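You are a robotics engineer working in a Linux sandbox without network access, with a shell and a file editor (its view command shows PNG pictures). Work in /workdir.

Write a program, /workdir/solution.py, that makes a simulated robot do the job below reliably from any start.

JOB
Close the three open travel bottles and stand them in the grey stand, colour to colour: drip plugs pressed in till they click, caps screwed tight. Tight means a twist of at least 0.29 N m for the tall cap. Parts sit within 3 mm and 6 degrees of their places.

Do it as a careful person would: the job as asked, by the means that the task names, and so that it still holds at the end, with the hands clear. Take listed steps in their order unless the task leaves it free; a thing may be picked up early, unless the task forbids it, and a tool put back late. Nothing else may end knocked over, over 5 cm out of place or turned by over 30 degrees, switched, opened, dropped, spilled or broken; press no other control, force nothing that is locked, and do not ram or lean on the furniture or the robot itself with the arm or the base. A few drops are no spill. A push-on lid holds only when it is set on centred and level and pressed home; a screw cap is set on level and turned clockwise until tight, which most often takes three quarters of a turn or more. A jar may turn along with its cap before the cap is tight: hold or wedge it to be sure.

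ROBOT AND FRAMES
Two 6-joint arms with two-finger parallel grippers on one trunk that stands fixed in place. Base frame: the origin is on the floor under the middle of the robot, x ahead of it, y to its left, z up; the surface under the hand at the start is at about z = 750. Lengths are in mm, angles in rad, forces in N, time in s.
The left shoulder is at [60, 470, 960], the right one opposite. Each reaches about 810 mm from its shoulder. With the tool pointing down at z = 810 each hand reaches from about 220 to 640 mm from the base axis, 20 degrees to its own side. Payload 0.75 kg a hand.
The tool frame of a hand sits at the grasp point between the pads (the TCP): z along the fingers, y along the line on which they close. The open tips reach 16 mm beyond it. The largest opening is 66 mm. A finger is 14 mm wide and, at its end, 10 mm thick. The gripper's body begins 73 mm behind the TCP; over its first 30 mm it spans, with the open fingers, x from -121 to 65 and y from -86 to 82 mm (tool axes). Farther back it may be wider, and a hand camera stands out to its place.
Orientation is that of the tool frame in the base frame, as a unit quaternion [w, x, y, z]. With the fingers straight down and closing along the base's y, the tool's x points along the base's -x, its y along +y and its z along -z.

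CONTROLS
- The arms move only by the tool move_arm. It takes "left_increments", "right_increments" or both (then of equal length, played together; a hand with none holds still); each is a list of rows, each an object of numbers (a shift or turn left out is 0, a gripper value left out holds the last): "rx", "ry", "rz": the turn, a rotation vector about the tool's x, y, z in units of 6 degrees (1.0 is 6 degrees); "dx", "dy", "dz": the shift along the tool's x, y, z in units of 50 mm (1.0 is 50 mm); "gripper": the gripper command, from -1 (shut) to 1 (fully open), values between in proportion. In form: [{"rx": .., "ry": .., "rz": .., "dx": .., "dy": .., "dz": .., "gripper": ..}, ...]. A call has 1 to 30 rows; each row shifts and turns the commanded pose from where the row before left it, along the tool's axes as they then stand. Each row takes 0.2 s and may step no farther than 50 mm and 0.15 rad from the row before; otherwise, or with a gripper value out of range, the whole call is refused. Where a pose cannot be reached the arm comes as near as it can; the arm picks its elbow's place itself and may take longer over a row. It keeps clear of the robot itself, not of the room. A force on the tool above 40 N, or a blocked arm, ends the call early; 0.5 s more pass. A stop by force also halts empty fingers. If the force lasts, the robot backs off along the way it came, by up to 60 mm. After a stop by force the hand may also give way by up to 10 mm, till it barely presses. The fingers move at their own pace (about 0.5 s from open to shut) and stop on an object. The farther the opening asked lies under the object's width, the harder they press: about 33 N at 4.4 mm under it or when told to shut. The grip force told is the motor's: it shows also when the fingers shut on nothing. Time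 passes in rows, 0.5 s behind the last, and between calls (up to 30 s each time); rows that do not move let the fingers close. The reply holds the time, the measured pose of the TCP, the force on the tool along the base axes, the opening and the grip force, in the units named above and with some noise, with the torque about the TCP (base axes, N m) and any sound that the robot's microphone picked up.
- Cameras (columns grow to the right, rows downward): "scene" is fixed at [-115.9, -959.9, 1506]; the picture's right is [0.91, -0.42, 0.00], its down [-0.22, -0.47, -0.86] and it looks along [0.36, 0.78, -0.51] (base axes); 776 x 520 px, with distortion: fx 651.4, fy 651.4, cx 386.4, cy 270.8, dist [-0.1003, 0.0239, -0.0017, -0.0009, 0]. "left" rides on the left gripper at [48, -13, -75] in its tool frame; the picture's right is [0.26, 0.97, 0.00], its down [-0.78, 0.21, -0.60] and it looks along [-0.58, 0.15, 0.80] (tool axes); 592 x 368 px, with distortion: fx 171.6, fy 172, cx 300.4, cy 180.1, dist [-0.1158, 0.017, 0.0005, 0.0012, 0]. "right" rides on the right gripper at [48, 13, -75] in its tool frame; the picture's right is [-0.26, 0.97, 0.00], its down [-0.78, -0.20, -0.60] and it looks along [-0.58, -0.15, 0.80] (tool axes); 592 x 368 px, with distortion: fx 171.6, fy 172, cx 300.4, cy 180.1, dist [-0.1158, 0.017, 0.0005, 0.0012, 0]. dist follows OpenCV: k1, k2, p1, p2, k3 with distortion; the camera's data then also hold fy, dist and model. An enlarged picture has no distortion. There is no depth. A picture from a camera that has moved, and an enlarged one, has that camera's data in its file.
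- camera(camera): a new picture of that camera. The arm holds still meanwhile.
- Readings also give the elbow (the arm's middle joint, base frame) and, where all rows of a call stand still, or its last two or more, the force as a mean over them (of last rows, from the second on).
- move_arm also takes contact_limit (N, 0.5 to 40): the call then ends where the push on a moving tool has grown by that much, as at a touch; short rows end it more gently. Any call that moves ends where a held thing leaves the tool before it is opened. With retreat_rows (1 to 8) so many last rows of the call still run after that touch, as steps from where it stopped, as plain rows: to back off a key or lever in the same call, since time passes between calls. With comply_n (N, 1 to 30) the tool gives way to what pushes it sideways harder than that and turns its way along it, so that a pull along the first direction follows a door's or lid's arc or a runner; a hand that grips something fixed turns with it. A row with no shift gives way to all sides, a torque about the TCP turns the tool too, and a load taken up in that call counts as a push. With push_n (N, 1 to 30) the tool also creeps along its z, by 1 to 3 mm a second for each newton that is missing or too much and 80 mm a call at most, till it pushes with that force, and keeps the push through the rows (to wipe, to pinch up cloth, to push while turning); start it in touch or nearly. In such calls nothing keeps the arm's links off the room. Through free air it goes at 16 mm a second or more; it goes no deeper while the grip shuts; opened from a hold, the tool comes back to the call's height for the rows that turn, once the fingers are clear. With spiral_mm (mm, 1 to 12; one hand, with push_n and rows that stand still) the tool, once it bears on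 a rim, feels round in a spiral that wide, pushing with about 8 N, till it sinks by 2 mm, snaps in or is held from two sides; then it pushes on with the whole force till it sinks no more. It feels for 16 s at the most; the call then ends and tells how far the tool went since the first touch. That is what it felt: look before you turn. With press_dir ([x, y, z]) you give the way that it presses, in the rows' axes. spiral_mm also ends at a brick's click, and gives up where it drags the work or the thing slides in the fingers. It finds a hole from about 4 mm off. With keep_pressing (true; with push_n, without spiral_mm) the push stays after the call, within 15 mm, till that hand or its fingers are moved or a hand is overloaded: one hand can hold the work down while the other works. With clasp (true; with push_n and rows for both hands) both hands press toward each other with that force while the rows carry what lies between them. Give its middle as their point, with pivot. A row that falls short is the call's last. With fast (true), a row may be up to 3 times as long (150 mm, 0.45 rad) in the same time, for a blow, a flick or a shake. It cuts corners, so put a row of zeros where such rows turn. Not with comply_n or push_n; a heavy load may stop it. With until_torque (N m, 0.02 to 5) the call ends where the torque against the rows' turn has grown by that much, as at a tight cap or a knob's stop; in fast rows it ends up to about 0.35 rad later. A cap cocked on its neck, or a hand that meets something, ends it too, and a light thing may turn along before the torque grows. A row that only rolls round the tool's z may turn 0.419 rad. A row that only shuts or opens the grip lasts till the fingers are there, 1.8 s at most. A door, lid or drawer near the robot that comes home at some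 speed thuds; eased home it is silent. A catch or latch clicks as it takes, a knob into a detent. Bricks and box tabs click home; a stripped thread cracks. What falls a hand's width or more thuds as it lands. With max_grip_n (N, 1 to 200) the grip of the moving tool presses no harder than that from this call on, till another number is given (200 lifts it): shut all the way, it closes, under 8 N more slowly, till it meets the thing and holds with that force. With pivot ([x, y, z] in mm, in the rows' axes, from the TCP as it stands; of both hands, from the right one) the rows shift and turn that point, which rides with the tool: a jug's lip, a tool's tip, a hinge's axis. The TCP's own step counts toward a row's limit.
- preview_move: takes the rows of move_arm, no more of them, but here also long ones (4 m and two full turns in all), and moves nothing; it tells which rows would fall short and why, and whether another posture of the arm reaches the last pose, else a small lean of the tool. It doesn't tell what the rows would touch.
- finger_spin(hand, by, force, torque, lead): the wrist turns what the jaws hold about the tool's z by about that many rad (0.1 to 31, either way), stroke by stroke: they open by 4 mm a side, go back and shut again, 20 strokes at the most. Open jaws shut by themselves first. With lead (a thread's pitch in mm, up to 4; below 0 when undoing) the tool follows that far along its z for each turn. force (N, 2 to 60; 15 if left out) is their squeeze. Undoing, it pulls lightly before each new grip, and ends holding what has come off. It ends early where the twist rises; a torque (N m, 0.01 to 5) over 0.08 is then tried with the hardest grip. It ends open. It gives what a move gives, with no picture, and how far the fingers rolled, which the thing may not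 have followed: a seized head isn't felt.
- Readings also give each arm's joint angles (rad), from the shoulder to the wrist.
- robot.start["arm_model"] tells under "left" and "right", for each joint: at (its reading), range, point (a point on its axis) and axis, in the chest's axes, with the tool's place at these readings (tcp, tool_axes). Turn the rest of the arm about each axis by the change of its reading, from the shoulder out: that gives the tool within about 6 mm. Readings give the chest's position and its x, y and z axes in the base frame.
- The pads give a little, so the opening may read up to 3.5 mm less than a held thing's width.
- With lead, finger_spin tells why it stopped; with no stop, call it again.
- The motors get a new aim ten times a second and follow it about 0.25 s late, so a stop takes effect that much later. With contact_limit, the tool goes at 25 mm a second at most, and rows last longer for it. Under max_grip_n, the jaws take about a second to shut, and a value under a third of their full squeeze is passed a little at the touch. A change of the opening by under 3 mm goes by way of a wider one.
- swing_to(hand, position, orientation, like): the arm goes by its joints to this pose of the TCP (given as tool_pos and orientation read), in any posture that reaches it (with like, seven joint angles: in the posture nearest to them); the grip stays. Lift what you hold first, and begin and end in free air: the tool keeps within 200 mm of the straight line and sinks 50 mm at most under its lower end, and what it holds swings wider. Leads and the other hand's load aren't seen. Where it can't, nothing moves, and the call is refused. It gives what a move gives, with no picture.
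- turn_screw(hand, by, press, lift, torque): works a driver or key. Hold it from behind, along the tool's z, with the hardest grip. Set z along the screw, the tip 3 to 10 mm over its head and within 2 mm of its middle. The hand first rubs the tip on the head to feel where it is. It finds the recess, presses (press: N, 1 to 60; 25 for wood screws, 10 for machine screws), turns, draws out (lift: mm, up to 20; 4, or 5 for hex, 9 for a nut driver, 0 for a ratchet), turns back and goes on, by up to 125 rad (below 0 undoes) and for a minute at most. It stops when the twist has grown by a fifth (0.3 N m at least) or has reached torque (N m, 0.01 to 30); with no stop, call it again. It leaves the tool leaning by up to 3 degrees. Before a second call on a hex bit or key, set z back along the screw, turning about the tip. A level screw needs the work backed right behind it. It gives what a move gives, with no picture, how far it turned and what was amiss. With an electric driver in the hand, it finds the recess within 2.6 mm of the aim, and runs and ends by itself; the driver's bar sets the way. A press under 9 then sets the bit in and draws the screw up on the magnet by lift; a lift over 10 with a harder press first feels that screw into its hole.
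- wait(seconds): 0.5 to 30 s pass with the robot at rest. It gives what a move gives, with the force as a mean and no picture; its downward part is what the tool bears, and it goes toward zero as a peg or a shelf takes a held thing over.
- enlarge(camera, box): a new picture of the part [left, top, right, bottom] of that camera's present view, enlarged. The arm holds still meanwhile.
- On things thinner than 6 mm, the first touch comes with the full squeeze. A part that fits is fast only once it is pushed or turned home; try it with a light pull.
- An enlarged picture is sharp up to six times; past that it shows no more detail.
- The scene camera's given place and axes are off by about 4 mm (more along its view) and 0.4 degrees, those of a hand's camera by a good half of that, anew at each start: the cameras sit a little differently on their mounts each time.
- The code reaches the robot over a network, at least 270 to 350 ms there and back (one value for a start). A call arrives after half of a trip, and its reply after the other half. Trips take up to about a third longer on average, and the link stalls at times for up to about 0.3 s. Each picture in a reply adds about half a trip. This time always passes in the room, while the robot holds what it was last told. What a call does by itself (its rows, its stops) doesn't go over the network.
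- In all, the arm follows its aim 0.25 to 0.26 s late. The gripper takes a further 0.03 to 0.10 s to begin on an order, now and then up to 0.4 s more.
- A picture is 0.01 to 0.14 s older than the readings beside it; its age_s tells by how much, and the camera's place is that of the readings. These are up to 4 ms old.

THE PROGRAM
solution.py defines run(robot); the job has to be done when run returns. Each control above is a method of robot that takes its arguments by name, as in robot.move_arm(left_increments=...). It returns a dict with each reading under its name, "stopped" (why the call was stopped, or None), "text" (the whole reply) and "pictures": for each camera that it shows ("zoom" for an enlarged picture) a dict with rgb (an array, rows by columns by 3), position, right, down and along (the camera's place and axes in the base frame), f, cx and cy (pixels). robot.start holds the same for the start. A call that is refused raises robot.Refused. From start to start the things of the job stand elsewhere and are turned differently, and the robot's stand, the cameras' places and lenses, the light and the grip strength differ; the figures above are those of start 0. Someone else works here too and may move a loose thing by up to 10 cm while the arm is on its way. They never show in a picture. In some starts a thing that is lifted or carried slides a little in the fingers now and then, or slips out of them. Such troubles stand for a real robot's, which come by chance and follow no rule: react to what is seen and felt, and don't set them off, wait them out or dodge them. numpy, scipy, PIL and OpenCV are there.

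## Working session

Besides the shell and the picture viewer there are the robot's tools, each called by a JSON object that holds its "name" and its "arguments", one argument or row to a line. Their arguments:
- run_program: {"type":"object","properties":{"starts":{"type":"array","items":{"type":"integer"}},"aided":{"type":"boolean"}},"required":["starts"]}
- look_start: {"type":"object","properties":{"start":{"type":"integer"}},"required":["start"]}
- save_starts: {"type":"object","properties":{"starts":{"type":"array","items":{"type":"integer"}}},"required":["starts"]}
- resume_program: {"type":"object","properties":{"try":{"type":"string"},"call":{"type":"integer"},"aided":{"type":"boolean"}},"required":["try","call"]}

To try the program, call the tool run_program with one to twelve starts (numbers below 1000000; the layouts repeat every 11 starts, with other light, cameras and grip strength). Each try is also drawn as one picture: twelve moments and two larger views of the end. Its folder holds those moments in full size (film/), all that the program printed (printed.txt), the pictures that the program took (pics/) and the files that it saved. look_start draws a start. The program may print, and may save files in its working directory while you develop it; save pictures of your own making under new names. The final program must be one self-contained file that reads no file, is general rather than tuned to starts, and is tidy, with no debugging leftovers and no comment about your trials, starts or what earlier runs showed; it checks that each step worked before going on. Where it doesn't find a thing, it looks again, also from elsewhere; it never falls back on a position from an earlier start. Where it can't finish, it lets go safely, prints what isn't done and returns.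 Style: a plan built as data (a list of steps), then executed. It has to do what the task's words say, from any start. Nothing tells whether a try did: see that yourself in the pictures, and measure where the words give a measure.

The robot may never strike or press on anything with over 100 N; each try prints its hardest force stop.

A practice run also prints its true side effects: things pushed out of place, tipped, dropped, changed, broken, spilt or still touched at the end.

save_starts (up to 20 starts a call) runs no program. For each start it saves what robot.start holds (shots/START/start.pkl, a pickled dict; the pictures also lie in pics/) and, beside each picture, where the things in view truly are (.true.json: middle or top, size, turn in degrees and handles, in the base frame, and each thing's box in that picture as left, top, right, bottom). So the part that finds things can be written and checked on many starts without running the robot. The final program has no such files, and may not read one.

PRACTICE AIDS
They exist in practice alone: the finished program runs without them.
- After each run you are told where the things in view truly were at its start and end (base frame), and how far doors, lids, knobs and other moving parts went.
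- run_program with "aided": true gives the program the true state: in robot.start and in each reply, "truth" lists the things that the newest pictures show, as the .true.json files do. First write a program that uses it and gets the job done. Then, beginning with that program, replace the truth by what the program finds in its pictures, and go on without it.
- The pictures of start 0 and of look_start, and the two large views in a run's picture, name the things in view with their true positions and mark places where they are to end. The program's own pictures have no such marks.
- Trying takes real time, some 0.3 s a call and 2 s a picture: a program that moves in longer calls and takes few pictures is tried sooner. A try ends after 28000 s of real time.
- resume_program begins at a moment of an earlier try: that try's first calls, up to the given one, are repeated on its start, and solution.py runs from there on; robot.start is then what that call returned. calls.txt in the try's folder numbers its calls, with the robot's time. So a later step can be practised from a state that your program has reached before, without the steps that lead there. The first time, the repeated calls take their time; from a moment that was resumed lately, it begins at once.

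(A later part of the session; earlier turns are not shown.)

View /workdir/runs/032_start207/film.png

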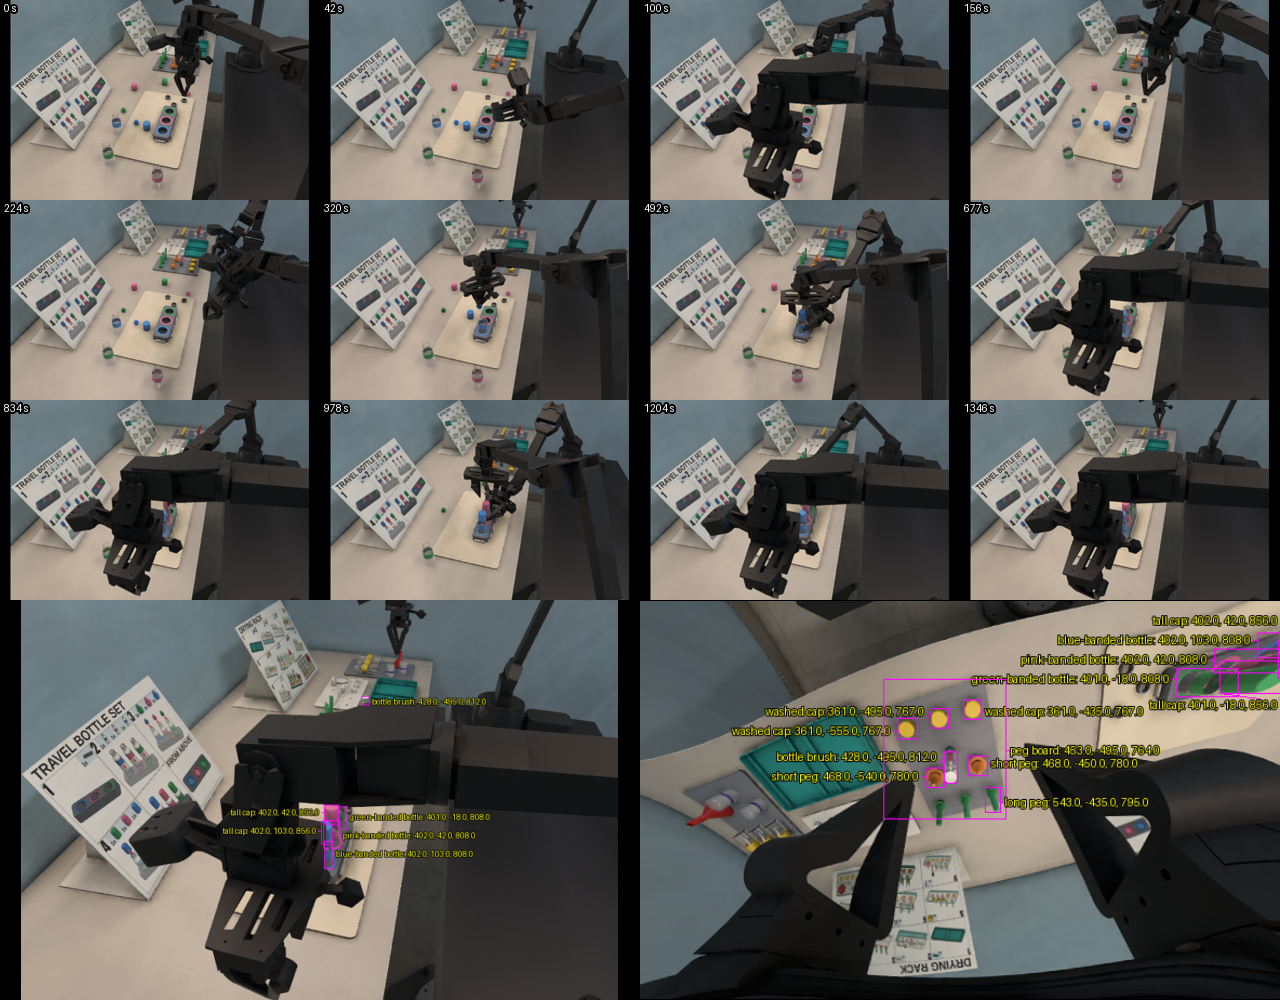

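```bash
cd /workdir; grep -n " wait" runs/032_start207/calls.txt | head -40; ls runs/032_start207/pics | wc -l; ls runs/032_start207/pics | sed -n 1,6p; cat dev/g1.py; cat dev/y_debug.py
```

```text
392:392 648.4 s wait
393:393 649.7 s wait
815:815 1337.1 s wait
816:816 1338.4 s wait
432
000_left.json
000_left.png
000_right.json
000_right.png
000_scene.json
000_scene.png
from off import *
run=sys.argv[1]; ims=[]
for c in sys.argv[2:]:
    f=sorted(glob.glob(f'/workdir/runs/{run}/pics/{int(c):03d}_*.png'))[0]
    im=fitsize(bright(np.array(Image.open(f).convert('RGB')),.7)); cv2.putText(im,c,(5,22),0,0.8,(255,255,0),2); ims.append(im)
sheet(ims,2)


import pickle, time, traceback, functools, builtins
np.set_printoptions(suppress=True,precision=1,linewidth=250)
LOG=[]; G={}; _F=open('debug.txt','w')
def dbg(*a): builtins.print(f"[{G['robot'].n} {G['robot'].t:.0f}]",*a,file=_F,flush=True)
def print(*a):
    import sys
    builtins.print(*a); dbg('PRINT',*a); e=sys.exc_info()[1]
    if e is not None and not isinstance(e,Setback): dbg('TRACE',traceback.format_exc())
_init=View.__init__
def _vi(self,picture):
    _init(self,picture); self.raw=picture['rgb']; self.call=G['robot'].n
View.__init__=_vi
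def pack(view):
    return dict(jpg=cv2.imencode('.jpg',np.ascontiguousarray(view.raw),[1,95,cv2.IMWRITE_JPEG_SAMPLING_FACTOR,cv2.IMWRITE_JPEG_SAMPLING_FACTOR_444])[1],focal=view.focal,middle=view.middle,dist=view.dist,told=view.told,pose=view.pose,tool=view.tool,call=view.call)
def packs(sights): return [dict(view=pack(s.view),covers=s.covers,drift=s.drift) for s in sights]
def save(): pickle.dump(LOG,open('log.pkl','wb'))
class Spy:
    def __init__(s,r): s.r=r; s.start=r.start; s.Refused=r.Refused; s.n=0; s.t=0; s.truth=r.start.get('truth',[])
    def note(s,r):
        s.t=r.get('time',s.t)
        if r.get('pictures') and r.get('truth'): s.truth=r['truth']; to_true(np.zeros(3))
        if r.get('heard') or r.get('stopped'): dbg('   >>',r.get('heard') or '',r.get('stopped') or '')
    def __getattr__(s,k):
        f=getattr(s.r,k)
        def g(**kw):
            s.n+=1
            try: r=f(**kw)
            except s.Refused as e: s.n-=1; dbg('   >> REFUSED',k,e,{a:np.round(b,2) for a,b in kw.items() if a in('like','position')},[a.joints.round(2).tolist() for a in G['job'].arms.values()]); raise
            s.note(r); return r
        return g
def truth_of(part):
    ts=[t for t in G['robot'].truth if (part.colour+'-banded' if part.kind=='bottle' else 'drip plug' if part.kind=='plug' else 'tall cap') in t['name']]
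    return min(ts,key=lambda t:norm(t['centre']-to_true(part.middle))) if ts else None
def to_true(p):
    t=[t for t in G['robot'].truth if t['name']=='bottle stand']
    if t and 'stand' not in G: G['stand']=np.array(t[0]['centre'][:2]+[STAND_Z],float)
    if 'stand' not in G or G.get('job') is None or G['job'].room is None: return p
    return G['stand']+rot_z(np.pi/2)@G['job'].room.stand.local(p)
def versus(part):
    t=truth_of(part); s=f'{part} at {part.middle} tilt {part.tilt/DEG:.1f} az {bearing(part.axis)/DEG:.0f}'
    return s if t is None else s+f" | err {to_true(part.middle)-t['centre']} tilt {t['tilt']} yaw {t['yaw']:.0f}"
def pk(p): return None if p is None else (p.kind,p.colour,p.pose)
def around(owner,name):
    def deco(f):
        old=getattr(owner,name); setattr(owner,name,lambda *a,**k:f(old,*a,**k))
    return deco
_rec=recognise
def recognise(kinds,colour,spot,floor,sights,closed):
    find=_rec(kinds,colour,spot,floor,sights,closed); score,part,sights=find
    dbg(f'  rec {spot} {score:.2f} n={len(sights)}',versus(part))
    LOG.append(dict(tag='rec',kinds=kinds,colour=colour,spot=spot,floor=floor,sights=packs(sights),pose=part.pose,kind=part.kind,score=score,truth=truth_of(part),mid=to_true(part.middle)))
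    return find
@around(Eyes,'overview')
def _(old,self):
    o=old(self); LOG.append(dict(tag='overview',sights=packs([s for s,a in o]),stand=(self.room.stand.centre,self.room.stand.heading),parts=[pk(p) for p in self.room.parts.values()])); return o
@around(Eyes,'search')
def _(old,self,wanted):
    wanted=list(wanted); dbg('SEARCH',wanted if len(wanted)<9 else 'all'); old(self,wanted)
    for k in wanted: dbg('   found',versus(self.room.parts[k]) if k in self.room.parts else f'NOT {k}')
@around(Eyes,'calibrate')
def _(old,self,arm):
    old(self,arm)
    dbg(arm.side,'n',len(arm.sightings),'zero',arm.true.zero*1000,'mount',gap(arm.told_mount,arm.mount)[:3],'err',np.array([norm(carry(arm.true.pose(j)@arm.mount@inverse(p),c)-c) for j,p,c,w in arm.sightings]))
@around(Eyes,'fit_from')
def _(old,self,arm,part,*a,**k):
    seen,sight=old(self,arm,part,*a,**k)
    dbg(f'  fit {arm.side[0]} {sight.share:.2f}',f'NONE {versus(part)}' if seen is None else f'd {seen.middle-part.middle} {versus(seen)}')
    LOG.append(dict(tag='fit',side=arm.side,sight=packs([sight])[0],prior=pk(part),seen=pk(seen),share=sight.share,truth=truth_of(seen or part),mid=to_true((seen or part).middle),width=arm.width))
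    return seen,sight
_fp=fit_part
def fit_part(part,sights,*a,**k):
    r=_fp(part,sights,*a,**k); G.setdefault('fits',[]).append(sights[0].share); G['sight']=sights[0]; return r
@around(Eyes,'check_load')
def _(old,self,arm):
    before=arm.load; G['fits']=[]; old(self,arm); v=G['sight'].view
    dbg(f'  load {max(G["fits"]):.2f}/{len(G["fits"])} dfoot {arm.load.foot-before.foot} dtilt {angle_between(arm.load.axis,before.axis)/DEG:.1f} w {arm.width}',versus(arm.load.moved(v.tool)))
    LOG.append(dict(tag='load',side=arm.side,sight=packs([G['sight']])[0],prior=pk(before.moved(v.tool)),seen=pk(arm.load.moved(v.tool)),share=max(G['fits']),truth=truth_of(arm.load.moved(v.tool)),mid=to_true(arm.load.moved(v.tool).middle),width=arm.width))
@around(Eyes,'find_seat')
def _(old,self,arm,*a):
    s=old(self,arm,*a); dbg('  seat',s.foot,'stand',self.room.stand.centre[:2],round(self.room.stand.heading/DEG,1)); return s
@around(Arm,'follow')
def _(old,self,path,learn=0.5,push=0.0):
    try: return old(self,path,learn,push)
    finally:
        e=gap(self.true.pose(path[-1]),self.pose); r=self.reply; o='left' if self.side=='right' else 'right'
        LOG.append(dict(tag='follow',side=self.side,call=G['robot'].n,target=path[-1],joints=self.joints,aim=self.aim,way=self.way.copy(),trim=self.trim,n=len(path),learn=learn,push=push,err=e))
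        if G.get('verbose'): dbg(f'      go {self.side[0]} n{len(path)} z {self.pose[2,3]:.1f} e {e[:3]} {e[3:]/DEG} F {self.force}'+(f' push {push} M {self.moment[2]:.2f} other {r[o+"_moment"][2]:.2f} Fo {r[o+"_wrist_force"]}' if push else ''))
@around(Arm,'shut')
def _(old,self):
    old(self); dbg('    shut',self.side[0],self.width,self.reply[self.side+'_gripper_force'])
for _n in ('close_in','line_up','sink','press','screw','let_go','put_down'):
    @around(Handler,_n)
    def _(old,self,*a,_n=_n):
        v=G.get('verbose'); G['verbose']=True; dbg('  go ',_n)
        try:
            r=old(self,*a)
            if _n=='screw': dbg('   screw ->',round(r/DEG))
            if _n in('line_up','sink','press'): dbg('  ',_n,'-> rise',round(a[0].carried.rise,1),'F',a[0].force,'off',(a[0].carried.foot-carry(a[1],a[0].load.foot))[:2] if len(a)>1 else '')
            return r
        finally: G['verbose']=v
for _n in ('toward_seat','aside','screwing'):
    @around(Planner,_n)
    def _(old,self,*a,_n=_n):
        m=old(self,*a); f,s=m.first,m.second
        dbg(f"PLAN {_n} {f.part} {f.arm.side} g{f.grip.slant/DEG:.0f}{'f' if f.grip.pose[1,1]<0 else ''} h{f.grip.cost} lean {np.arccos(-f.tool[2,2])/DEG:.0f} hd {bearing(f.tool[:3,2])/DEG:.0f} c {f.cost:.1f}+{s.cost:.1f} to {s.part.foot} g{s.grip.slant/DEG:.0f} sweep {m.sweep/DEG:.0f}",[str(b) for b in m.blockers]); return m
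@around(Job,'attempt')
def _(old,self,step):
    G['job']=self; dbg('STEP',step); r=old(self,step); save(); return r
_run=run
def run(robot):
    robot=G['robot']=Spy(robot)
    try: _run(robot)
    except Exception as e: print('CRASH',repr(e))
    finally: save()
@around(Arm,'swing')
def _(old,self,joints):
    n=self.rows_played; d=abs(joints-self.joints).max(); r=old(self,joints)
    dbg('     swing',self.side[0],'ok' if r else 'REFUSED',n,f'd {d:.2f}',self.pose[:3,3],self.load or ''); return r
```

```bash
cd /workdir; cat dev/p7_handling.py
```

```text
# ---------------------------------------------------------------- handling the parts

SEARCH_OFFSETS = [np.zeros(3)] * 3 + list(circle(6)[[0, 2, 4, 1, 3, 5]] * 1.2)
PRESS_FORCES = (6, 10, 14, 18, 23, 28)
THREAD_PITCH = 3.0
MOST_SLIDE = 9.0
NOZZLE_RISE = (19.0, 32.0)
TIGHT_TWIST, FIRM_TWIST, WRIST_DRAG = 0.40, 0.34, 0.07


class Handler:
    """Picks parts up, puts them in their places, presses and turns them."""

    def __init__(self, eyes):
        self.eyes, self.room, self.mover = eyes, eyes.room, eyes.mover
        self.planner = Planner(self.mover)

    @contextmanager
    def trying(self, *reaches):
        """Count a setback against these grips, so that the next attempt leans toward others."""
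        try:
            yield
        except Exception:
            self.planner.failures.update((reach.arm, reach.grip, reach.part.key) for reach in reaches)
            raise

    # taking and letting go

    def close_in(self, reach):
        """Shut the fingers on a part, guided by a look from before it and another from around it."""
        arm, part, tool = reach.arm, reach.part, reach.tool
        self.mover.travel(arm, arm.solve(backed_off(tool, part)), reach.grip.opening)
        seen = self.eyes.confirm(arm, part)
        if norm(seen.middle - part.middle) > 8 or angle_between(seen.axis, part.axis) > 20 * DEG:
            raise Setback(f"{part} has been moved")
        part, tool = seen, aligned(tool, part, seen)
        arm.retreat = backed_off(tool, part)
        if norm(gap(arm.pose, arm.retreat)[:3]) > 4:
            arm.go(arm.retreat, 60)
        arm.go(blend(tool, arm.retreat, 0.2), 60)
        seen = self.eyes.confirm(arm, part, 3, 0.02)
        if norm(seen.middle - part.middle) > 5:
            raise Setback(f"{part} has been moved")
        part, tool = seen, aligned(tool, part, seen)
        arm.inch(blend(tool, backed_off(tool, part), 0.09), PADS)
        arm.inch(tool, PADS, 0)
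        if norm(carry(arm.pose, PADS) - carry(tool, PADS)) > 6:
            raise Setback(f"the fingers do not get to {part}")
        self.grasp(arm, reach.grip, part)
        return part

    def grasp(self, arm, grip, part):
        arm.shut()
        if abs(arm.width - grip.width) > 2.5:
            raise Setback(f"the fingers did not close on {part}")

    def pick(self, reach):
        arm = reach.arm
        self.mover.rest(self.mover.other(arm))
        part = self.close_in(reach)
        held = part.moved(inverse(arm.pose))
        square = frame(turn_onto(held.axis, held.axis * [1, 0, 1]) @ held.pose[:3, :3], held.foot * [1, 0, 1])
        arm.load, arm.origin = replace(held, pose=square), replace(reach, part=part, tool=arm.pose)
        self.room.forget(part)

    def lift(self, arm):
        """Raise the load; one that sinks in the fingers on the way is stood down again for a fresh grip."""
        start = arm.pose
        arm.go(shifted(start, UP * LIFT[arm.load.kind]), 70)
        self.check_hold(arm)
        if arm.width < arm.origin.grip.width - 4:
            self.set_back(arm, start, LIFT[arm.load.kind] - 4)
        if arm.load.kind == "bottle":
            slide = self.measure_slide(arm)
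            if slide > MOST_SLIDE and self.room.is_loose(arm.origin.part):
                self.set_back(arm, start, slide + 5)
            self.make_up_for(arm, slide)
        arm.retreat = None

    def set_back(self, arm, start, first_height):
        """Lower a load that has slid, straight down till it stands where it was taken from."""
        arm.go(shifted(start, UP * first_height), 60)
        for height in np.arange(first_height - 4, -6, -4):
            arm.inch(shifted(start, UP * height), PADS, 0)
            if arm.is_borne(shifted(start, UP * height)):
                break
        arm.load = arm.origin.part.moved(inverse(arm.pose))
        raise Setback(f"{arm.load} has slid in the fingers")

    def check_hold(self, arm):
        if not arm.holds_load():
            raise Setback(f"{arm.load} has slipped out of the fingers")

    def measure_slide(self, arm):
        """Look at the load and tell how far it has sunk in the fingers since the last look."""
        self.check_hold(arm)
        height = arm.carried.middle[2]
        self.eyes.check_load(arm)
        return height - arm.carried.middle[2]

    def make_up_for(self, arm, slide):
        if slide > 5:
            arm.go(shifted(arm.pose, UP * slide), 60)

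    def let_go(self, arm):
        """Open the fingers, draw them back, and tell where their load was left."""
        left = arm.load and arm.carried
        arm.relax()
        arm.open(arm.opening)
        if left:
            arm.load, arm.retreat = None, backed_off(arm.pose, left)
            self.room.note(left)
        if arm.retreat is not None:
            back, arm.retreat = arm.retreat, None
            arm.go(back, 60)
        return left

    def bring_to(self, arm, pose):
        self.mover.travel(arm, arm.solve(shifted(pose, UP * arm.slide_at(pose))))
        self.make_up_for(arm, self.measure_slide(arm))

    def put_down(self, reach):
        """Set the load on the table; it is straightened only if that leaves the hand room."""
        arm = reach.arm
        self.bring_to(arm, reach.above)
        held, skin = arm.load.moved(reach.tool), Hand(arm.side, reach.grip.opening).skin
        tool = aligned(reach.tool, held, reach.part)
        before, after = (self.room.fixed_clearance(carry(pose, skin)) for pose in (reach.tool, tool))
        if after < min(before, LEAST_GAP) - 1:
            sunk = reach.part.points()[:, 2].min() - held.points()[:, 2].min()
            tool = shifted(reach.tool, UP * max(0, sunk))
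        arm.go(shifted(tool, UP * 14), 60)
        arm.retreat = shifted(tool, UP * LIFT[held.kind])
        arm.go(shifted(tool, UP * 5), 30)
        arm.go(shifted(tool, -UP * 1.5), 20, 0)
        return self.eyes.confirm(arm, self.room.at_rest(self.let_go(arm).righted()), 6, 0.1)

    def make_room(self, plan, depth=0):
        """Plan a move, setting aside the loose parts that are in its way."""
        for _ in range(4):
            move = plan()
            if not move.blockers:
                return move
            if depth > 1:
                break
            key, keep_clear = move.blockers[0].key, np.r_[move.first.points, move.second.points]
            self.carry_out(self.make_room(lambda: self.planner.aside(self.room.parts[key], keep_clear), depth + 1))
        raise Setback("other parts stay in the way")

    def carry_out(self, move):
        """Take a part along a move; on the table it is let go, in its seat it stays held."""
        with self.trying(move.first):
            self.pick(move.first)
            self.lift(move.first.arm)
            self.deliver(move.second)

    def deliver(self, reach):
        (self.put_down if self.room.is_loose(reach.part) else self.insert)(reach)

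    def bring(self, kind, colour):
        """Take a part to its seat, with stops on the table if need be; gives the arm, still holding it."""
        for _ in range(6):
            move = self.make_room(lambda: self.planner.toward_seat(self.room.parts[kind, colour]))
            self.carry_out(move)
            if move.first.arm.load:
                return move.first.arm
        raise Setback(f"the {colour} {kind} does not get to its place")

    # fitting

    def lookout(self, reach):
        """A pose above a seat from which the camera sees the neck past the fingers and the load."""
        arm, seat = reach.arm, reach.part
        if seat.kind == "bottle":
            return reach.above
        mouth = seat.foot + UP * SEAT_DEPTH[seat.kind]

        def merit(pose):
            sightline = unit(carry(pose, arm.mount[:3, 3]) - mouth)
            return (self.eyes.plain_share(arm, pose, mouth + circle(24) * 14) + 0.5 * sightline[2]
                    - norm(gap(pose, reach.above)[:3]) / 150)

        above = arm.solve(reach.above)
        poses = [shifted(reach.above, way * far) for far in (0, 18, 30, 42) for way in circle(12 if far else 1)]
        for pose in sorted(poses, key=merit, reverse=True):
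            joints = arm.true.solve(pose, 0.2)
            if steady([above, joints], 0.5) and self.mover.clearance(arm, joints, arm.width, arm.load) > 8:
                return pose
        return reach.above

    def line_up(self, arm, tool):
        """Come down to just above a seat's rim in small steps, till the load's foot is over its middle.

        Tells whether the load got there without meeting anything.
        """
        rim, foot = shifted(tool, UP * SEAT_DEPTH[arm.load.kind]), arm.load.foot
        for _ in range(3):
            for height, speed in ((25, 80), (14, 40), (10, None), (6.5, None), (3, None)):
                pose = shifted(rim, UP * height)
                arm.go(pose, speed) if speed else arm.inch(pose, foot)
                if arm.is_borne(pose):
                    return False
            if norm((arm.carried.foot - carry(tool, foot))[:2]) < 0.6:
                break
        return True

    def sink(self, arm, tool):
        """Lower the load step by step till something bears it."""
        arm.heard = ""
        for height in np.arange(SEAT_DEPTH[arm.load.kind] - 1.5, -9, -4.5):
            arm.inch(shifted(tool, UP * height), arm.load.foot, 0)
            if arm.carried.rise > height + 4 or arm.carried.rise < -4.5:
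                break

    def insert(self, reach):
        """Fit the load into its seat, looking again and aiming a little aside each time it catches."""
        arm, kind = reach.arm, reach.part.kind
        for offset in SEARCH_OFFSETS:
            self.bring_to(arm, self.lookout(reach))
            seat = self.eyes.find_seat(arm, *reach.part.key)
            tool = aligned(reach.tool, arm.load.moved(reach.tool), seat.shifted(offset))
            lined_up = self.line_up(arm, tool)
            self.check_hold(arm)
            if lined_up:
                arm.retreat = backed_off(tool, seat)
                self.sink(arm, tool)
                if kind == "plug" and arm.carried.rise > -4.5:
                    self.press(arm)
                if arm.heard_click() or abs(arm.carried.rise) < 4.5:
                    return
            rise = arm.carried.rise
            arm.go(shifted(tool, UP * (max(rise, SEAT_DEPTH[kind]) + 9)), 40)
            if kind == "plug" and lined_up and self.eyes.is_lifted(arm, self.room.seat("bottle", seat.colour)):
                return self.sink(arm, tool)
            arm.go(shifted(tool, UP * max(LIFT[kind], rise + 20)), 60)
            arm.retreat = None
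            if kind == "cap" and NOZZLE_RISE[0] < rise < NOZZLE_RISE[1]:
                self.room.note(self.put_down(arm.origin).turned_over())
                raise Setback(f"{seat} has its opening at the other end")
        raise Setback(f"{arm.load} keeps catching on the rim")

    def press(self, arm):
        """Push the held plug down harder and harder till it clicks, but only lightly on the rim."""
        joints = arm.solve(shifted(arm.pose, -UP * 1.5))
        for force in PRESS_FORCES:
            on_rim = arm.carried.rise > SEAT_DEPTH["plug"] - 1.5
            if arm.heard_click() or arm.carried.rise < -4.5 or (on_rim and force > 10):
                break
            arm.follow([joints] * 2, 0, force)

    def press_again(self, plug):
        """Take hold of a plug that is already in the neck and press it; gives the arm, still holding it."""
        reach = self.planner.regrip(plug)
        with self.trying(reach):
            self.pick(reach)
        arm = reach.arm
        arm.heard = ""
        if arm.carried.tilt > 3 * DEG:
            arm.go(aligned(arm.pose, arm.carried, self.room.seat(*plug.key).shifted(UP * arm.carried.rise)), 20, 0)
        self.press(arm)
        return arm

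    # screwing

    def screw(self, move):
        """Turn the cap stroke by stroke till both hands feel it tight."""
        holder, worker = move.first.arm, move.second.arm
        self.mover.rest(worker)
        self.close_in(move.first)
        cap = self.close_in(move.second)
        start = aligned(move.second.tool, move.second.part, cap.stood_up())
        holder.read(worker.reply)
        slack, turned, firm = holder.moment[2], 0.0, 0.0

        def joints(angle, total):
            drop = np.clip(cap.rise + THREAD_DEPTH, 0, THREAD_PITCH * total / (2 * np.pi))
            spin = frame(rot_z(-angle), cap.middle - UP * drop) @ frame(np.eye(3), -cap.middle)
            return worker.solve(spin @ start)

        twist = 0.0
        while turned < 5 * np.pi:
            angle = 0.0
            while angle < move.sweep - 0.01:
                step = min(move.sweep - angle, (7.5 if twist > 0.1 else 15) * DEG)
                worker.follow([joints(angle + share, turned + share) for share in (step / 2, step)], 0, 3)
                holder.read(worker.reply)
                angle, turned = angle + step, turned + step
                twist = min(worker.moment[2] - WRIST_DRAG, slack - holder.moment[2] + WRIST_DRAG * 2)
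                firm += step * (twist > FIRM_TWIST)
                if twist > TIGHT_TWIST or firm > 45 * DEG:
                    return turned
            worker.relax()
            worker.open(worker.opening)
            backs = np.linspace(angle, 0, round(angle / (7.5 * DEG)) + 1)[1:]
            worker.follow([joints(back, turned) for back in backs])
            regrip = worker.true.pose(joints(0, turned))
            if norm(gap(worker.pose, regrip)[:3]) > 1.2:
                worker.inch(regrip, PADS)
            self.grasp(worker, move.second.grip, cap)
        raise Setback(f"{cap} does not get tight")
```

```bash
cd /workdir; sed -n 335,400p runs/032_start207/calls.txt | tr '\n' ';'; echo; ls runs/032_start207/pics/*.png | xargs -n1 basename | tr '\n' ' '; echo; cat runs/032_start207/pics/$(ls runs/032_start207/pics | grep json | sed -n 100p)
```

```text
335 548.0 s camera;336 548.5 s enlarge;337 554.3 s move_arm;338 556.1 s swing_to;339 559.6 s move_arm;340 562.6 s move_arm;341 563.7 s swing_to;342 564.9 s move_arm;343 565.3 s enlarge;344 568.2 s move_arm;345 568.5 s enlarge;346 570.0 s move_arm;347 571.3 s move_arm;348 572.7 s move_arm;349 575.0 s move_arm;350 575.3 s enlarge;351 578.3 s move_arm;352 581.9 s move_arm;353 584.2 s move_arm;354 584.5 s enlarge;355 585.1 s enlarge;356 586.9 s move_arm;357 588.5 s move_arm;358 590.0 s move_arm;359 591.3 s move_arm;360 592.5 s move_arm;361 594.2 s move_arm;362 595.8 s move_arm;363 597.2 s move_arm;364 598.4 s move_arm;365 599.7 s move_arm;366 601.3 s move_arm;367 603.0 s move_arm;368 604.2 s move_arm;369 605.7 s move_arm;370 606.9 s move_arm;371 608.2 s move_arm;372 609.5 s move_arm;373 610.7 s move_arm;374 612.0 s move_arm;375 613.2 s move_arm;376 614.5 s move_arm;377 615.7 s move_arm;378 617.0 s move_arm;379 620.0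 s move_arm;380 620.4 s enlarge;381 620.9 s camera;382 621.4 s camera;383 621.9 s enlarge;384 633.7 s move_arm;385 639.7 s move_arm;386 640.7 s move_arm;387 641.0 s enlarge;388 642.8 s move_arm;389 644.7 s move_arm;390 645.0 s enlarge;391 647.1 s move_arm;392 648.4 s wait;393 649.7 s wait;394 651.3 s move_arm;395 652.3 s swing_to;396 654.2 s move_arm;397 660.2 s move_arm;398 660.5 s camera;399 661.0 s camera;400 661.5 s enlarge;
000_left.png 000_right.png 000_scene.png 003_zoom.png 008_zoom.png 009_zoom.png 011_zoom.png 014_zoom.png 017_zoom.png 019_zoom.png 022_zoom.png 024_zoom.png 028_zoom.png 032_zoom.png 036_zoom.png 040_zoom.png 049_zoom.png 050_zoom.png 052_zoom.png 055_zoom.png 058_zoom.png 060_zoom.png 063_zoom.png 065_zoom.png 068_zoom.png 071_zoom.png 075_zoom.png 079_zoom.png 086_zoom.png 087_left.png 088_right.png 089_zoom.png 090_zoom.png 091_zoom.png 092_zoom.png 093_zoom.png 094_zoom.png 095_zoom.png 096_zoom.png 098_zoom.png 099_zoom.png 100_zoom.png 101_zoom.png 102_zoom.png 103_zoom.png 105_zoom.png 106_zoom.png 107_zoom.png 108_zoom.png 109_zoom.png 110_zoom.png 111_zoom.png 112_zoom.png 113_zoom.png 114_zoom.png 115_zoom.png 116_zoom.png 118_zoom.png 119_zoom.png 120_zoom.png 121_zoom.png 122_zoom.png 123_zoom.png 124_zoom.png 125_zoom.png 126_zoom.png 127_zoom.png 128_zoom.png 132_left.png 133_right.png 134_zoom.png 135_zoom.png 136_zoom.png 137_zoom.png 138_zoom.png 139_zoom.png 140_zoom.png 141_zoom.png 142_zoom.png 143_zoom.png 147_left.png 148_right.png 149_zoom.png 150_zoom.png 152_zoom.png 153_zoom.png 154_zoom.png 155_zoom.png 156_zoom.png 157_left.png 158_right.png 159_zoom.png 164_zoom.png 166_zoom.png 172_zoom.png 176_zoom.png 177_zoom.png 199_zoom.png 200_left.png 201_right.png 202_zoom.png 208_zoom.png 211_zoom.png 218_zoom.png 219_zoom.png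 233_zoom.png 234_left.png 235_right.png 236_zoom.png 240_left.png 241_right.png 242_zoom.png 243_zoom.png 244_zoom.png 245_zoom.png 249_left.png 250_right.png 251_zoom.png 252_zoom.png 253_zoom.png 254_zoom.png 259_zoom.png 261_zoom.png 267_zoom.png 268_zoom.png 293_zoom.png 294_left.png 295_right.png 296_zoom.png 304_zoom.png 306_zoom.png 311_zoom.png 313_zoom.png 375_zoom.png 376_left.png 377_right.png 378_zoom.png 385_zoom.png 387_zoom.png 392_zoom.png 397_zoom.png 398_zoom.png 424_zoom.png 425_left.png 426_right.png 427_zoom.png 431_zoom.png 435_zoom.png 443_left.png 444_right.png 445_zoom.png 447_zoom.png 450_zoom.png 456_zoom.png 463_zoom.png 465_zoom.png 468_zoom.png 478_zoom.png 485_zoom.png 494_zoom.png 496_zoom.png 502_zoom.png 503_zoom.png 516_zoom.png 517_left.png 519_right.png 520_zoom.png 524_zoom.png 527_zoom.png 534_zoom.png 535_zoom.png 555_zoom.png 556_left.png 557_right.png 558_zoom.png 565_zoom.png 567_zoom.png 573_zoom.png 576_zoom.png 650_zoom.png 651_left.png 652_right.png 653_zoom.png 661_zoom.png 664_zoom.png 669_zoom.png 673_zoom.png 674_zoom.png 700_zoom.png 701_left.png 702_right.png 703_zoom.png 707_zoom.png 709_zoom.png 716_zoom.png 717_zoom.png 741_zoom.png 742_left.png 743_right.png 744_zoom.png 747_zoom.png 750_zoom.png 758_zoom.png 759_zoom.png 778_zoom.png 779_left.png 780_right.png 781_zoom.png 789_zoom.png 791_zoom.png 798_zoom.png 800_zoom.png 862_zoom.png 871_left.png 872_right.png 873_zoom.png 
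{"position": [304.5, -459.8, 1107.4], "right": [0.2543, 0.9672, 0.0011], "down": [0.7733, -0.204, 0.6003], "along": [0.5807, -0.1517, -0.7998], "f": 171.6, "cx": 300.4, "cy": 180.1, "fy": 172.0, "dist": [-0.1158, 0.017, 0.0005, 0.0012, 0], "model": "radial", "age_s": 0.022}
```

```bash
cd /workdir; cat dev/p3_arm.py dev/p4_paths.py
```

```text
# ---------------------------------------------------------------- one arm

FULL_OPENING = 66.0
JOINT_STIFFNESS = np.array([65.0, 235.0, 190.0, 25.0, 100.0, 25.0]) * 1000
JOINT_TOLERANCE = np.array([0.4, 0.4, 0.6, 1.5, 1.2, 3.0]) / 1000
ROWS_TILL_DRIFT = 200


class Arm:
    """One arm: its readings, the pose it was told, and the calibration that links them to the room."""

    def __init__(self, robot, side):
        self.robot, self.side = robot, side
        start = robot.start
        chest = frame(np.array(start["chest axes"]).T, start["chest position"])
        self.told = Chain(start["arm_model"][side], chest)
        self.true = Chain(start["arm_model"][side], chest)
        self.lens = View(start["pictures"][side])
        self.heard = ""
        self.read(start)
        self.told_mount = inverse(self.told.pose(self.joints)) @ self.lens.told
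        self.mount = self.told_mount
        self.aim = self.joints.copy()
        self.way = np.zeros(6)
        self.trim = np.zeros((2, 6))
        self.sightings = []
        self.in_step, self.rows_played = False, 0
        self.load = self.origin = self.retreat = None
        self.opening = FULL_OPENING
        self.rest = self.told.solve(frame(hand_axes(0), self.told.shoulder * [1, 1, 0] + [290, 0, 1030]))

    # readings

    def read(self, reply):
        self.reply = reply
        self.heard += str(reply.get("heard") or "")
        w, x, y, z = reply[f"{self.side}_orientation"]
        pose = frame(Rotation.from_quat([x, y, z, w]).as_matrix(), reply[f"{self.side}_tool_pos"])
        joints = np.array(reply[f"{self.side}_joint angles"])[Chain.JOINTS]
        self.joints = self.refined(joints, pose, 8e-4)
        self.width = reply[f"{self.side}_width"]
        self.force = np.array(reply[f"{self.side}_wrist_force"], float)
        self.moment = np.array(reply[f"{self.side}_moment"], float)

    def refined(self, joints, pose, turn_noise):
        weight = 1 / np.repeat([0.1, turn_noise], 3)
        slope = np.r_[self.told.jacobian(joints) * weight[:, None], np.eye(6) / 5e-4]
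        error = np.r_[gap(self.told.pose(joints), pose) * weight, np.zeros(6)]
        return joints + np.linalg.lstsq(slope, error, rcond=None)[0]

    @property
    def pose(self):
        return self.true.pose(self.joints)

    @property
    def carried(self):
        return self.load.moved(self.pose)

    def holds_load(self):
        return self.load is not None and 3 < self.width < self.origin.grip.width + 4

    def slide_at(self, pose):
        """How much lower the load hangs at a pose than it would if it had not slid in the fingers."""
        taken = self.origin.part.moved(inverse(self.origin.tool))
        return max(0.0, taken.moved(pose).middle[2] - self.load.moved(pose).middle[2])

    def is_borne(self, pose):
        """Whether something keeps the hand from coming down to a pose."""
        lag = self.pose[2, 3] - pose[2, 3]
        return lag > 9 or (lag > 4 and self.force[2] > 8)

    def heard_click(self):
        return "snap" in self.heard or "click" in self.heard

    def heading_to(self, point):
        return bearing(point - self.true.shoulder)

    def distance_to(self, point):
        return norm((point - self.true.shoulder)[:2])

    def solve(self, pose):
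        joints = self.true.solve(pose, 0.1)
        if joints is None:
            raise Setback(f"the {self.side} arm cannot reach {pose[:3, 3].round()}")
        return joints

    # pictures

    def look(self, points=None, margin=0.0):
        """A picture from the hand, enlarged to the points and so many millimetres around them."""
        self.lens.pose = self.pose @ self.mount
        view = take_picture(self.robot, self.side, self.lens, points, margin)
        view.joints = self.refined(self.joints, view.told @ inverse(self.told_mount), 2e-4)
        self.place(view)
        return view

    def place(self, view):
        view.tool = self.true.pose(view.joints)
        view.pose = view.tool @ self.mount

    def sight_stand(self, view, stand):
        """Keep what a picture of the stand tells of the camera's true pose."""
        seen, score = spot_stand(view, stand.centre, 70)
        starts = [view.pose] * (len(self.sightings) > 2) + [stand_as_seen(stand, seen) @ view.pose] * (score > 0.3)
        fits = [fit_to_stand(view, stand, start, [30] * 3 + [0.1] * 3) for start in starts]
        pose, curvature, share = max(fits, key=lambda fit: fit[2], default=(None, None, 0))
        if share < 0.5:
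            return False
        spread = np.linalg.inv(curvature + np.eye(6) * 1e-6) + np.diag([0.4] * 3 + [0.003] * 3) ** 2
        weight = np.linalg.cholesky(np.linalg.inv(spread)).T
        self.sightings.append((view.joints, pose, stand.centre, weight))
        return True

    def calibrate(self, mount_shift=None):
        """Fit the joints' zeros, the base and the camera's mount to the sightings of the stand."""
        prior = np.array([0.02] * 3 + [0.035] * 3 + [20, 20, 5, 0.015, 0.015, 0.05] + [2.5] * 3 + [0.005] * 3)
        expected = np.zeros(len(prior))
        if mount_shift is not None:
            expected[12:15], prior[12:15] = mount_shift, 0.3

        def adopt(x):
            self.true.zero = x[:6]
            self.true.base = self.told.base @ nudge(x[6:12])
            self.mount = shifted(self.told_mount @ nudge(np.r_[0, 0, 0, x[15:]]), x[12:15])

        def misfit(scaled):
            adopt(expected + scaled * prior)
            errors = [scaled]
            for joints, pose, centre, weight in self.sightings:
                change = self.true.pose(joints) @ self.mount @ inverse(pose)
                errors.append(weight @ np.r_[carry(change, centre) - centre, turn_of(change)])
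            return np.concatenate(errors)

        fit = least_squares(misfit, np.zeros(len(prior)), loss="soft_l1", f_scale=2.5)
        errors = np.linalg.norm(misfit(fit.x)[len(prior):].reshape(-1, 6), axis=1)
        if len(errors) > 4 and errors.max() > 6:
            del self.sightings[errors.argmax()]
            return self.calibrate(mount_shift)
        return errors

    # motion

    def lead(self, joints, way):
        """How far the aim has to lie ahead of each joint, against weight and friction."""
        elbow, wrist, tool = self.told.links(joints)
        outward = unit((wrist - self.told.shoulder) * [1, 1, 0])
        arm, fore, hand = ((b - a) @ outward for a, b in
                           ((self.told.shoulder, wrist), (elbow, wrist), (wrist, tool[:3, 3])))
        sag = np.array([0, 0.039 * arm + 0.012 * hand, 0.036 * fore + 0.01 * hand, 0, 0.022 * hand, 0])
        drag = np.array([4.5, 2 + 0.56 * sag[1], 7.0, 2.0, 2.5, 5.5])
        trim = self.trim.mean(0) + way * (self.trim[0] - self.trim[1]) / 2
        return (way * drag - sag) / 1000 + trim

    def aims_for(self, path):
        """The aims that lead the joints along a path, with the slack taken up first."""
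        aims, previous = [], self.joints
        for joints in path:
            step = joints - previous
            moving = abs(step) > JOINT_TOLERANCE
            way = np.where(moving, np.sign(step), self.way)
            if not aims and (way != self.way).any():
                slack = previous + self.lead(previous, np.where(way != self.way, 0.6 * way, way))
                aims.append(np.where(way != self.way, slack, self.aim))
            self.way, previous = way, np.where(moving, joints, previous)
            aims.append(joints + self.lead(joints, way))
        return aims

    def rows_for(self, aims):
        rows, pose = [], self.told.pose(self.aim)
        for aim in aims:
            target = self.told.pose(aim)
            step = gap(pose, target)
            count = int(max(norm(step[:3]) / 48, norm(step[3:]) / 0.147)) + 1
            start = pose
            for k in range(1, count + 1):
                after = blend(start, target, k / count)
                local = inverse(pose) @ after
                values = np.r_[local[:3, 3] / 50, turn_of(local) / (6 * DEG)]
                rows.append(dict(zip(("dx", "dy", "dz", "rx", "ry", "rz"), map(float, values))))
                pose = after
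            self.aim = aim
        return rows

    def send(self, rows, **options):
        """Play rows; a call that ends early leaves the told pose unknown."""
        self.rows_played += len(rows)
        for first in range(0, len(rows), 30):
            self.read(self.robot.move_arm(**{f"{self.side}_increments": rows[first:first + 30]}, **options))
            if self.reply["stopped"]:
                self.in_step = False
                return False
        return True

    def swing(self, joints):
        """Go by the joints, which makes the told pose known again. The robot refuses this close to things."""
        way = np.where(abs(joints - self.joints) > 2e-3, np.sign(joints - self.joints), 0)
        aim = joints + self.lead(joints, way)
        pose = self.told.pose(aim)
        x, y, z, w = Rotation.from_matrix(pose[:3, :3]).as_quat()
        try:
            self.read(self.robot.swing_to(hand=self.side, position=pose[:3, 3].tolist(),
                                          orientation=[w, x, y, z], like=np.insert(aim, 2, 0).tolist()))
        except self.robot.Refused:
            return False
        self.aim, self.way, self.in_step, self.rows_played = aim, way, not self.reply["stopped"], 0
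        if not self.in_step:
            raise Setback(f"the {self.side} arm was stopped: {self.reply['stopped']}")
        return True

    def follow(self, path, learn=0.5, push=0.0):
        """Follow joints, pushing down with a force; in free air, learn from the error that is left."""
        if not self.in_step and not self.swing(self.joints):
            self.way, self.in_step, self.rows_played = np.zeros(6), True, ROWS_TILL_DRIFT
            self.aim = self.joints + self.lead(self.joints, self.way)
        moving = abs(path[-1] - self.joints) > JOINT_TOLERANCE
        aims = np.array(self.aims_for(path)) - self.told.jacobian(path[-1])[2] * push / JOINT_STIFFNESS
        if not self.send(self.rows_for(aims)):
            raise Setback(f"the {self.side} arm was stopped: {self.reply['stopped']}")
        error = np.clip(path[-1] - self.joints, -0.005, 0.005) * moving
        self.trim = np.clip(self.trim + learn * error * [self.way > 0, self.way < 0], -0.012, 0.012)

    def line(self, pose, speed=120.0):
        """The joint path of a straight move, eased at both ends."""
        here = self.pose
        step = gap(here, pose)
        count = int(max(norm(step[:3]) / speed, norm(step[3:]) / 0.55) / 0.2 * 1.25) + 2
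        shares = np.arange(1, count + 1) / count
        shares = shares - np.sin(2 * np.pi * shares) / (2 * np.pi) * 0.35
        return [self.solve(blend(here, pose, share)) for share in shares]

    def go(self, pose, speed=120.0, learn=0.5):
        self.follow(self.line(pose, speed), learn)

    def inch(self, pose, point, learn=0.6):
        """A small step that brings a point of the tool exactly to where the pose has it.

        The big joints have wide slack, so where they would have to turn back the wrist stands in.
        """
        joints = self.solve(pose)
        slope = self.true.jacobian(joints)
        slope = np.r_[slope[:3] + np.cross(slope[3:].T, pose[:3, :3] @ point).T, slope[3:] * 25]
        back = (joints - self.joints) * self.way < 0
        for held in ([0] + [k for k in (1, 2) if back[k]], [0]):
            change = np.zeros(6)
            change[held] = (self.joints - joints)[held]
            change[change == 0] = np.linalg.lstsq(slope[:, change == 0], -slope @ change, rcond=None)[0]
            error = slope @ change
            if abs(change).max() < 0.04 and norm(error[:3]) < 0.2 and norm(error[3:]) < 0.5:
                joints, self.way[0] = joints + change, 0
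                break
        self.follow([(self.joints + joints) / 2, joints], learn)

    def glide(self, leg):
        """Follow joints, eased at both ends."""
        shares = np.linspace(0, 1, int(len(leg) * 0.8) + 3)[1:]
        places = (shares - np.sin(2 * np.pi * shares) / (2 * np.pi) * 0.3) * (len(leg) - 1)
        if len(leg) > 1:
            self.follow(np.array([np.interp(places, np.arange(len(leg)), q) for q in leg.T]).T)

    def run_leg(self, leg):
        """Follow a leg of a route and tell whether that worked; a straight wrist is best passed by a swing."""
        leg = np.array(leg)
        straight = np.flatnonzero(abs(leg[:, 4]) < 0.3)
        if len(straight):
            first, last = max(straight[0] - 1, 0), min(straight[-1] + 1, len(leg) - 1)
            self.glide(leg[:first + 1])
            leg = leg[last if self.swing(leg[last]) else first:]
        self.glide(leg)
        if abs(self.joints - leg[-1]).max() > 0.06 or self.rows_played > ROWS_TILL_DRIFT:
            self.swing(leg[-1])
        leeway = 0.2 if abs(leg[-1, 4]) > 0.2 else 1.0
        miss = gap(self.pose, self.true.pose(leg[-1]))
        return abs(self.joints - leg[-1]).max() < leeway and norm(miss[:3]) < 25 and norm(miss[3:]) < 0.15

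    def relax(self):
        """Stop pushing and twisting, so that the hand stays put when it lets go."""
        if self.in_step:
            self.way = np.zeros(6)
            self.send(self.rows_for([self.joints + self.lead(self.joints, self.way)] * 2))

    def open(self, opening):
        self.opening = opening
        self.send([{"gripper": 2 * opening / FULL_OPENING - 1}])

    def shut(self):
        self.send([{"gripper": -1.0}, {}])


def take_picture(robot, camera, lens, points=None, margin=0.0):
    if points is not None:
        around = np.r_[np.eye(3), -np.eye(3)] * margin
        pixels = lens.project(np.reshape(points, (-1, 1, 3)) + around).reshape(-1, 2)
        low, high = pixels.min(0), pixels.max(0)
        half = np.maximum((high - low) / 2, lens.size / 12)
        middle = np.clip((low + high) / 2, np.minimum(half, lens.size / 2),
                         np.maximum(lens.size - half, lens.size / 2))
        box = np.r_[np.maximum(middle - half, 0), np.minimum(middle + half, lens.size)]
        if (half < 0.42 * lens.size).all():
            reply = robot.enlarge(camera=camera, box=[int(round(v)) for v in box])
            return View(reply["pictures"]["zoom"])
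    return View(robot.camera(camera=camera)["pictures"][camera])


# ---------------------------------------------------------------- moving clear of things

ROOM_TO_SLIDE = 12.0


def segment_distance(points, a, b):
    share = np.clip((points - a) @ (b - a) / ((b - a) @ (b - a)), 0, 1)
    return np.linalg.norm(points - a - share[:, None] * (b - a), axis=1)


def body_points(arm, joints, opening):
    """Points over the gripper and along the forearm."""
    elbow, wrist, tool = arm.true.links(joints)
    forearm = wrist + np.outer(np.linspace(0, 0.7, 5), elbow - wrist) - UP * 35
    return np.r_[carry(tool, Hand(arm.side, round(opening)).skin), forearm]


def arm_solids(arm):
    """Convex solids that take in an arm's two long links and its hand."""
    elbow, wrist, tool = arm.true.links(arm.joints)
    cube = block(*[(-45, 45)] * 3)
    return [np.r_[elbow + cube, end + cube] for end in (arm.true.shoulder, wrist)] + [
        carry(tool, Hand(arm.side, FULL_OPENING).skin)]


def gap_to_arm(points, arm, joints, opening):
    """The least distance of points from an arm in a posture."""
    elbow, wrist, tool = arm.true.links(joints)
    near = points[segment_distance(points, wrist, tool[:3, 3]) < 170]
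    least = Hand(arm.side, round(opening)).distance(tool, near).min() if len(near) else 45.0
    return min(least, segment_distance(points, wrist, elbow).min() - 45,
               segment_distance(points, elbow, arm.true.shoulder).min() - 55)


def reach_for(arm, pose):
    """Joints for a pose, drawn in toward the shoulder as far as the arm's length demands."""
    inward = -level(arm.heading_to(pose[:3, 3]))
    for back in range(0, 130, 10):
        joints = arm.true.solve(shifted(pose, inward * back), 0.35)
        if joints is not None:
            return joints
    return None


def steady(path, most=0.35):
    """Whether a path of joints is complete and without jumps."""
    return all(q is not None for q in path) and abs(np.diff(path, axis=0)).max() < most


def joint_leg(arm, start, end):
    count = int(max(abs(end - start).max() / 0.1,
                    norm(gap(arm.true.pose(start), arm.true.pose(end))[:3]) / 22)) + 1
    return [start + (end - start) * share for share in np.linspace(0, 1, count + 1)]


def straight_leg(arm, start, end):
    first, last = arm.true.pose(start), arm.true.pose(end)
    step = gap(first, last)
    count = int(max(norm(step[3:]) / 0.1, norm(step[:3]) / 22)) + 1
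    leg = [start] + [arm.true.solve(blend(first, last, (k + 1) / count), 0.1) for k in range(count)]
    return leg if steady(leg) and abs(np.array(leg)[:, 4]).min() > 0.25 else None


class Mover:
    """Finds and follows ways for the arms through the room."""

    def __init__(self, arms, room):
        self.arms, self.room = arms, room

    def other(self, arm):
        return self.arms[SIDES[1 - SIDES.index(arm.side)]]

    def clearance(self, arm, joints, opening, load=None, alone=False):
        """Room left around an arm and its load, which is a part posed in the tool's frame."""
        points = body_points(arm, joints, opening)
        if load is not None:
            carried = carry(arm.true.pose(joints), load.points())
            points = np.r_[points, carried, carried - UP * ROOM_TO_SLIDE * (load.kind == "bottle")]
        least = self.room.clearance(points)
        if alone:
            return least
        other = self.other(arm)
        return min(least, gap_to_arm(points, other, other.joints, other.width) - 3)

    def route(self, arm, start, goal, opening, load=None, alone=False, lowest=0):
        """Legs of joints from one posture to another, as low as is safe, or None."""
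        ends = [self.clearance(arm, q, opening, load, alone=alone) for q in (start, goal)]
        spots = [arm.true.pose(q)[:3, 3] for q in (start, goal)]
        most_tilt = load and max(load.moved(arm.true.pose(q)).tilt for q in (start, goal)) + 10 * DEG

        def safe(joints):
            pose = arm.true.pose(joints)
            need = min([14.0] + [end - 1 + 0.15 * norm(pose[:3, 3] - spot) for end, spot in zip(ends, spots)])
            spills = load is not None and load.kind == "bottle" and load.moved(pose).tilt > most_tilt
            return not spills and self.clearance(arm, joints, opening, load, alone=alone) >= need

        def leg(a, b):
            for option in (straight_leg(arm, a, b), joint_leg(arm, a, b)):
                if option is not None and all(safe(q) for q in option[1:]):
                    return option
            return None

        def raised(joints, height):
            pose = arm.true.pose(joints)
            return joints if pose[2, 3] > height - 5 else reach_for(arm, shifted(pose, UP * (height - pose[2, 3])))

        heights = [(z, []) for z in (0, 870, 900, 930, 960, 1000, 1040)] + [(940, [arm.rest]), (1020, [arm.rest])]
        for detour in ([raised(start, z), *via, raised(goal, z)] for z, via in heights if z >= lowest):
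            if any(q is None for q in detour):
                continue
            stops, legs = [start, *detour, goal], []
            for a, b in zip(stops, stops[1:]):
                if abs(a - b).max() > 1e-6:
                    legs.append(leg(a, b))
                    if legs[-1] is None:
                        break
            else:
                return legs
        return None

    def travel(self, arm, goal, opening=None):
        width = arm.width if opening is None else max(opening, arm.width)
        for lowest in (0, 950, 1010):
            legs = self.route(arm, arm.joints, goal, width, arm.load, lowest=lowest)
            if legs is not None and all(arm.run_leg(leg) for leg in legs):
                break
        else:
            raise Setback(f"the {arm.side} arm has no clear way")
        if opening is not None and abs(opening - arm.width) > 3:
            arm.open(opening)

    def rest(self, arm):
        """Send an arm to its resting place, after the other one if that is in its way."""
        if abs(arm.joints - arm.rest).max() > 0.05:
            if self.route(arm, arm.joints, arm.rest, arm.width, arm.load) is None:
                self.travel(self.other(arm), self.other(arm).rest)
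            self.travel(arm, arm.rest)
```

```bash
cd /workdir/dev; python g1.py 032_start207 443 445 447 450 456 463; for n in 447 450 456; do cat ../runs/032_start207/pics/${n}_zoom.json; echo; done; sed -n 398,425p ../runs/032_start207/calls.txt | tr '\n' ';'
```

```text
{"position": [330.8, -242.9, 885.9], "right": [-0.9863, 0.1572, -0.05], "down": [0.098, 0.8023, 0.5889], "along": [0.1327, 0.5759, -0.8066], "f": 871.9, "cx": 303.9, "cy": 449.9, "age_s": 0.016}
{"position": [330.0, -242.8, 854.7], "right": [-0.9875, 0.1508, -0.0458], "down": [0.0946, 0.7998, 0.5928], "along": [0.126, 0.5811, -0.8041], "f": 916.2, "cx": 304.3, "cy": 368.2, "age_s": 0.037}
{"position": [342.0, -194.2, 878.0], "right": [0.4196, 0.9077, -0.0069], "down": [0.6995, -0.3186, 0.6397], "along": [0.5785, -0.2733, -0.7685], "f": 906.9, "cx": 285.0, "cy": 336.2, "age_s": 0.044}
398 660.5 s camera;399 661.0 s camera;400 661.5 s enlarge;401 674.6 s move_arm;402 674.9 s enlarge;403 677.2 s move_arm;404 677.6 s enlarge;405 679.3 s move_arm;406 680.7 s move_arm;407 682.6 s move_arm;408 684.6 s move_arm;409 689.4 s move_arm;410 689.7 s enlarge;411 691.6 s move_arm;412 693.1 s move_arm;413 695.0 s move_arm;414 696.2 s move_arm;415 697.4 s move_arm;416 699.7 s move_arm;417 700.0 s enlarge;418 712.9 s move_arm;419 713.3 s enlarge;420 715.4 s move_arm;421 715.7 s enlarge;422 717.5 s move_arm;423 719.0 s move_arm;424 720.5 s move_arm;425 722.5 s move_arm;
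```

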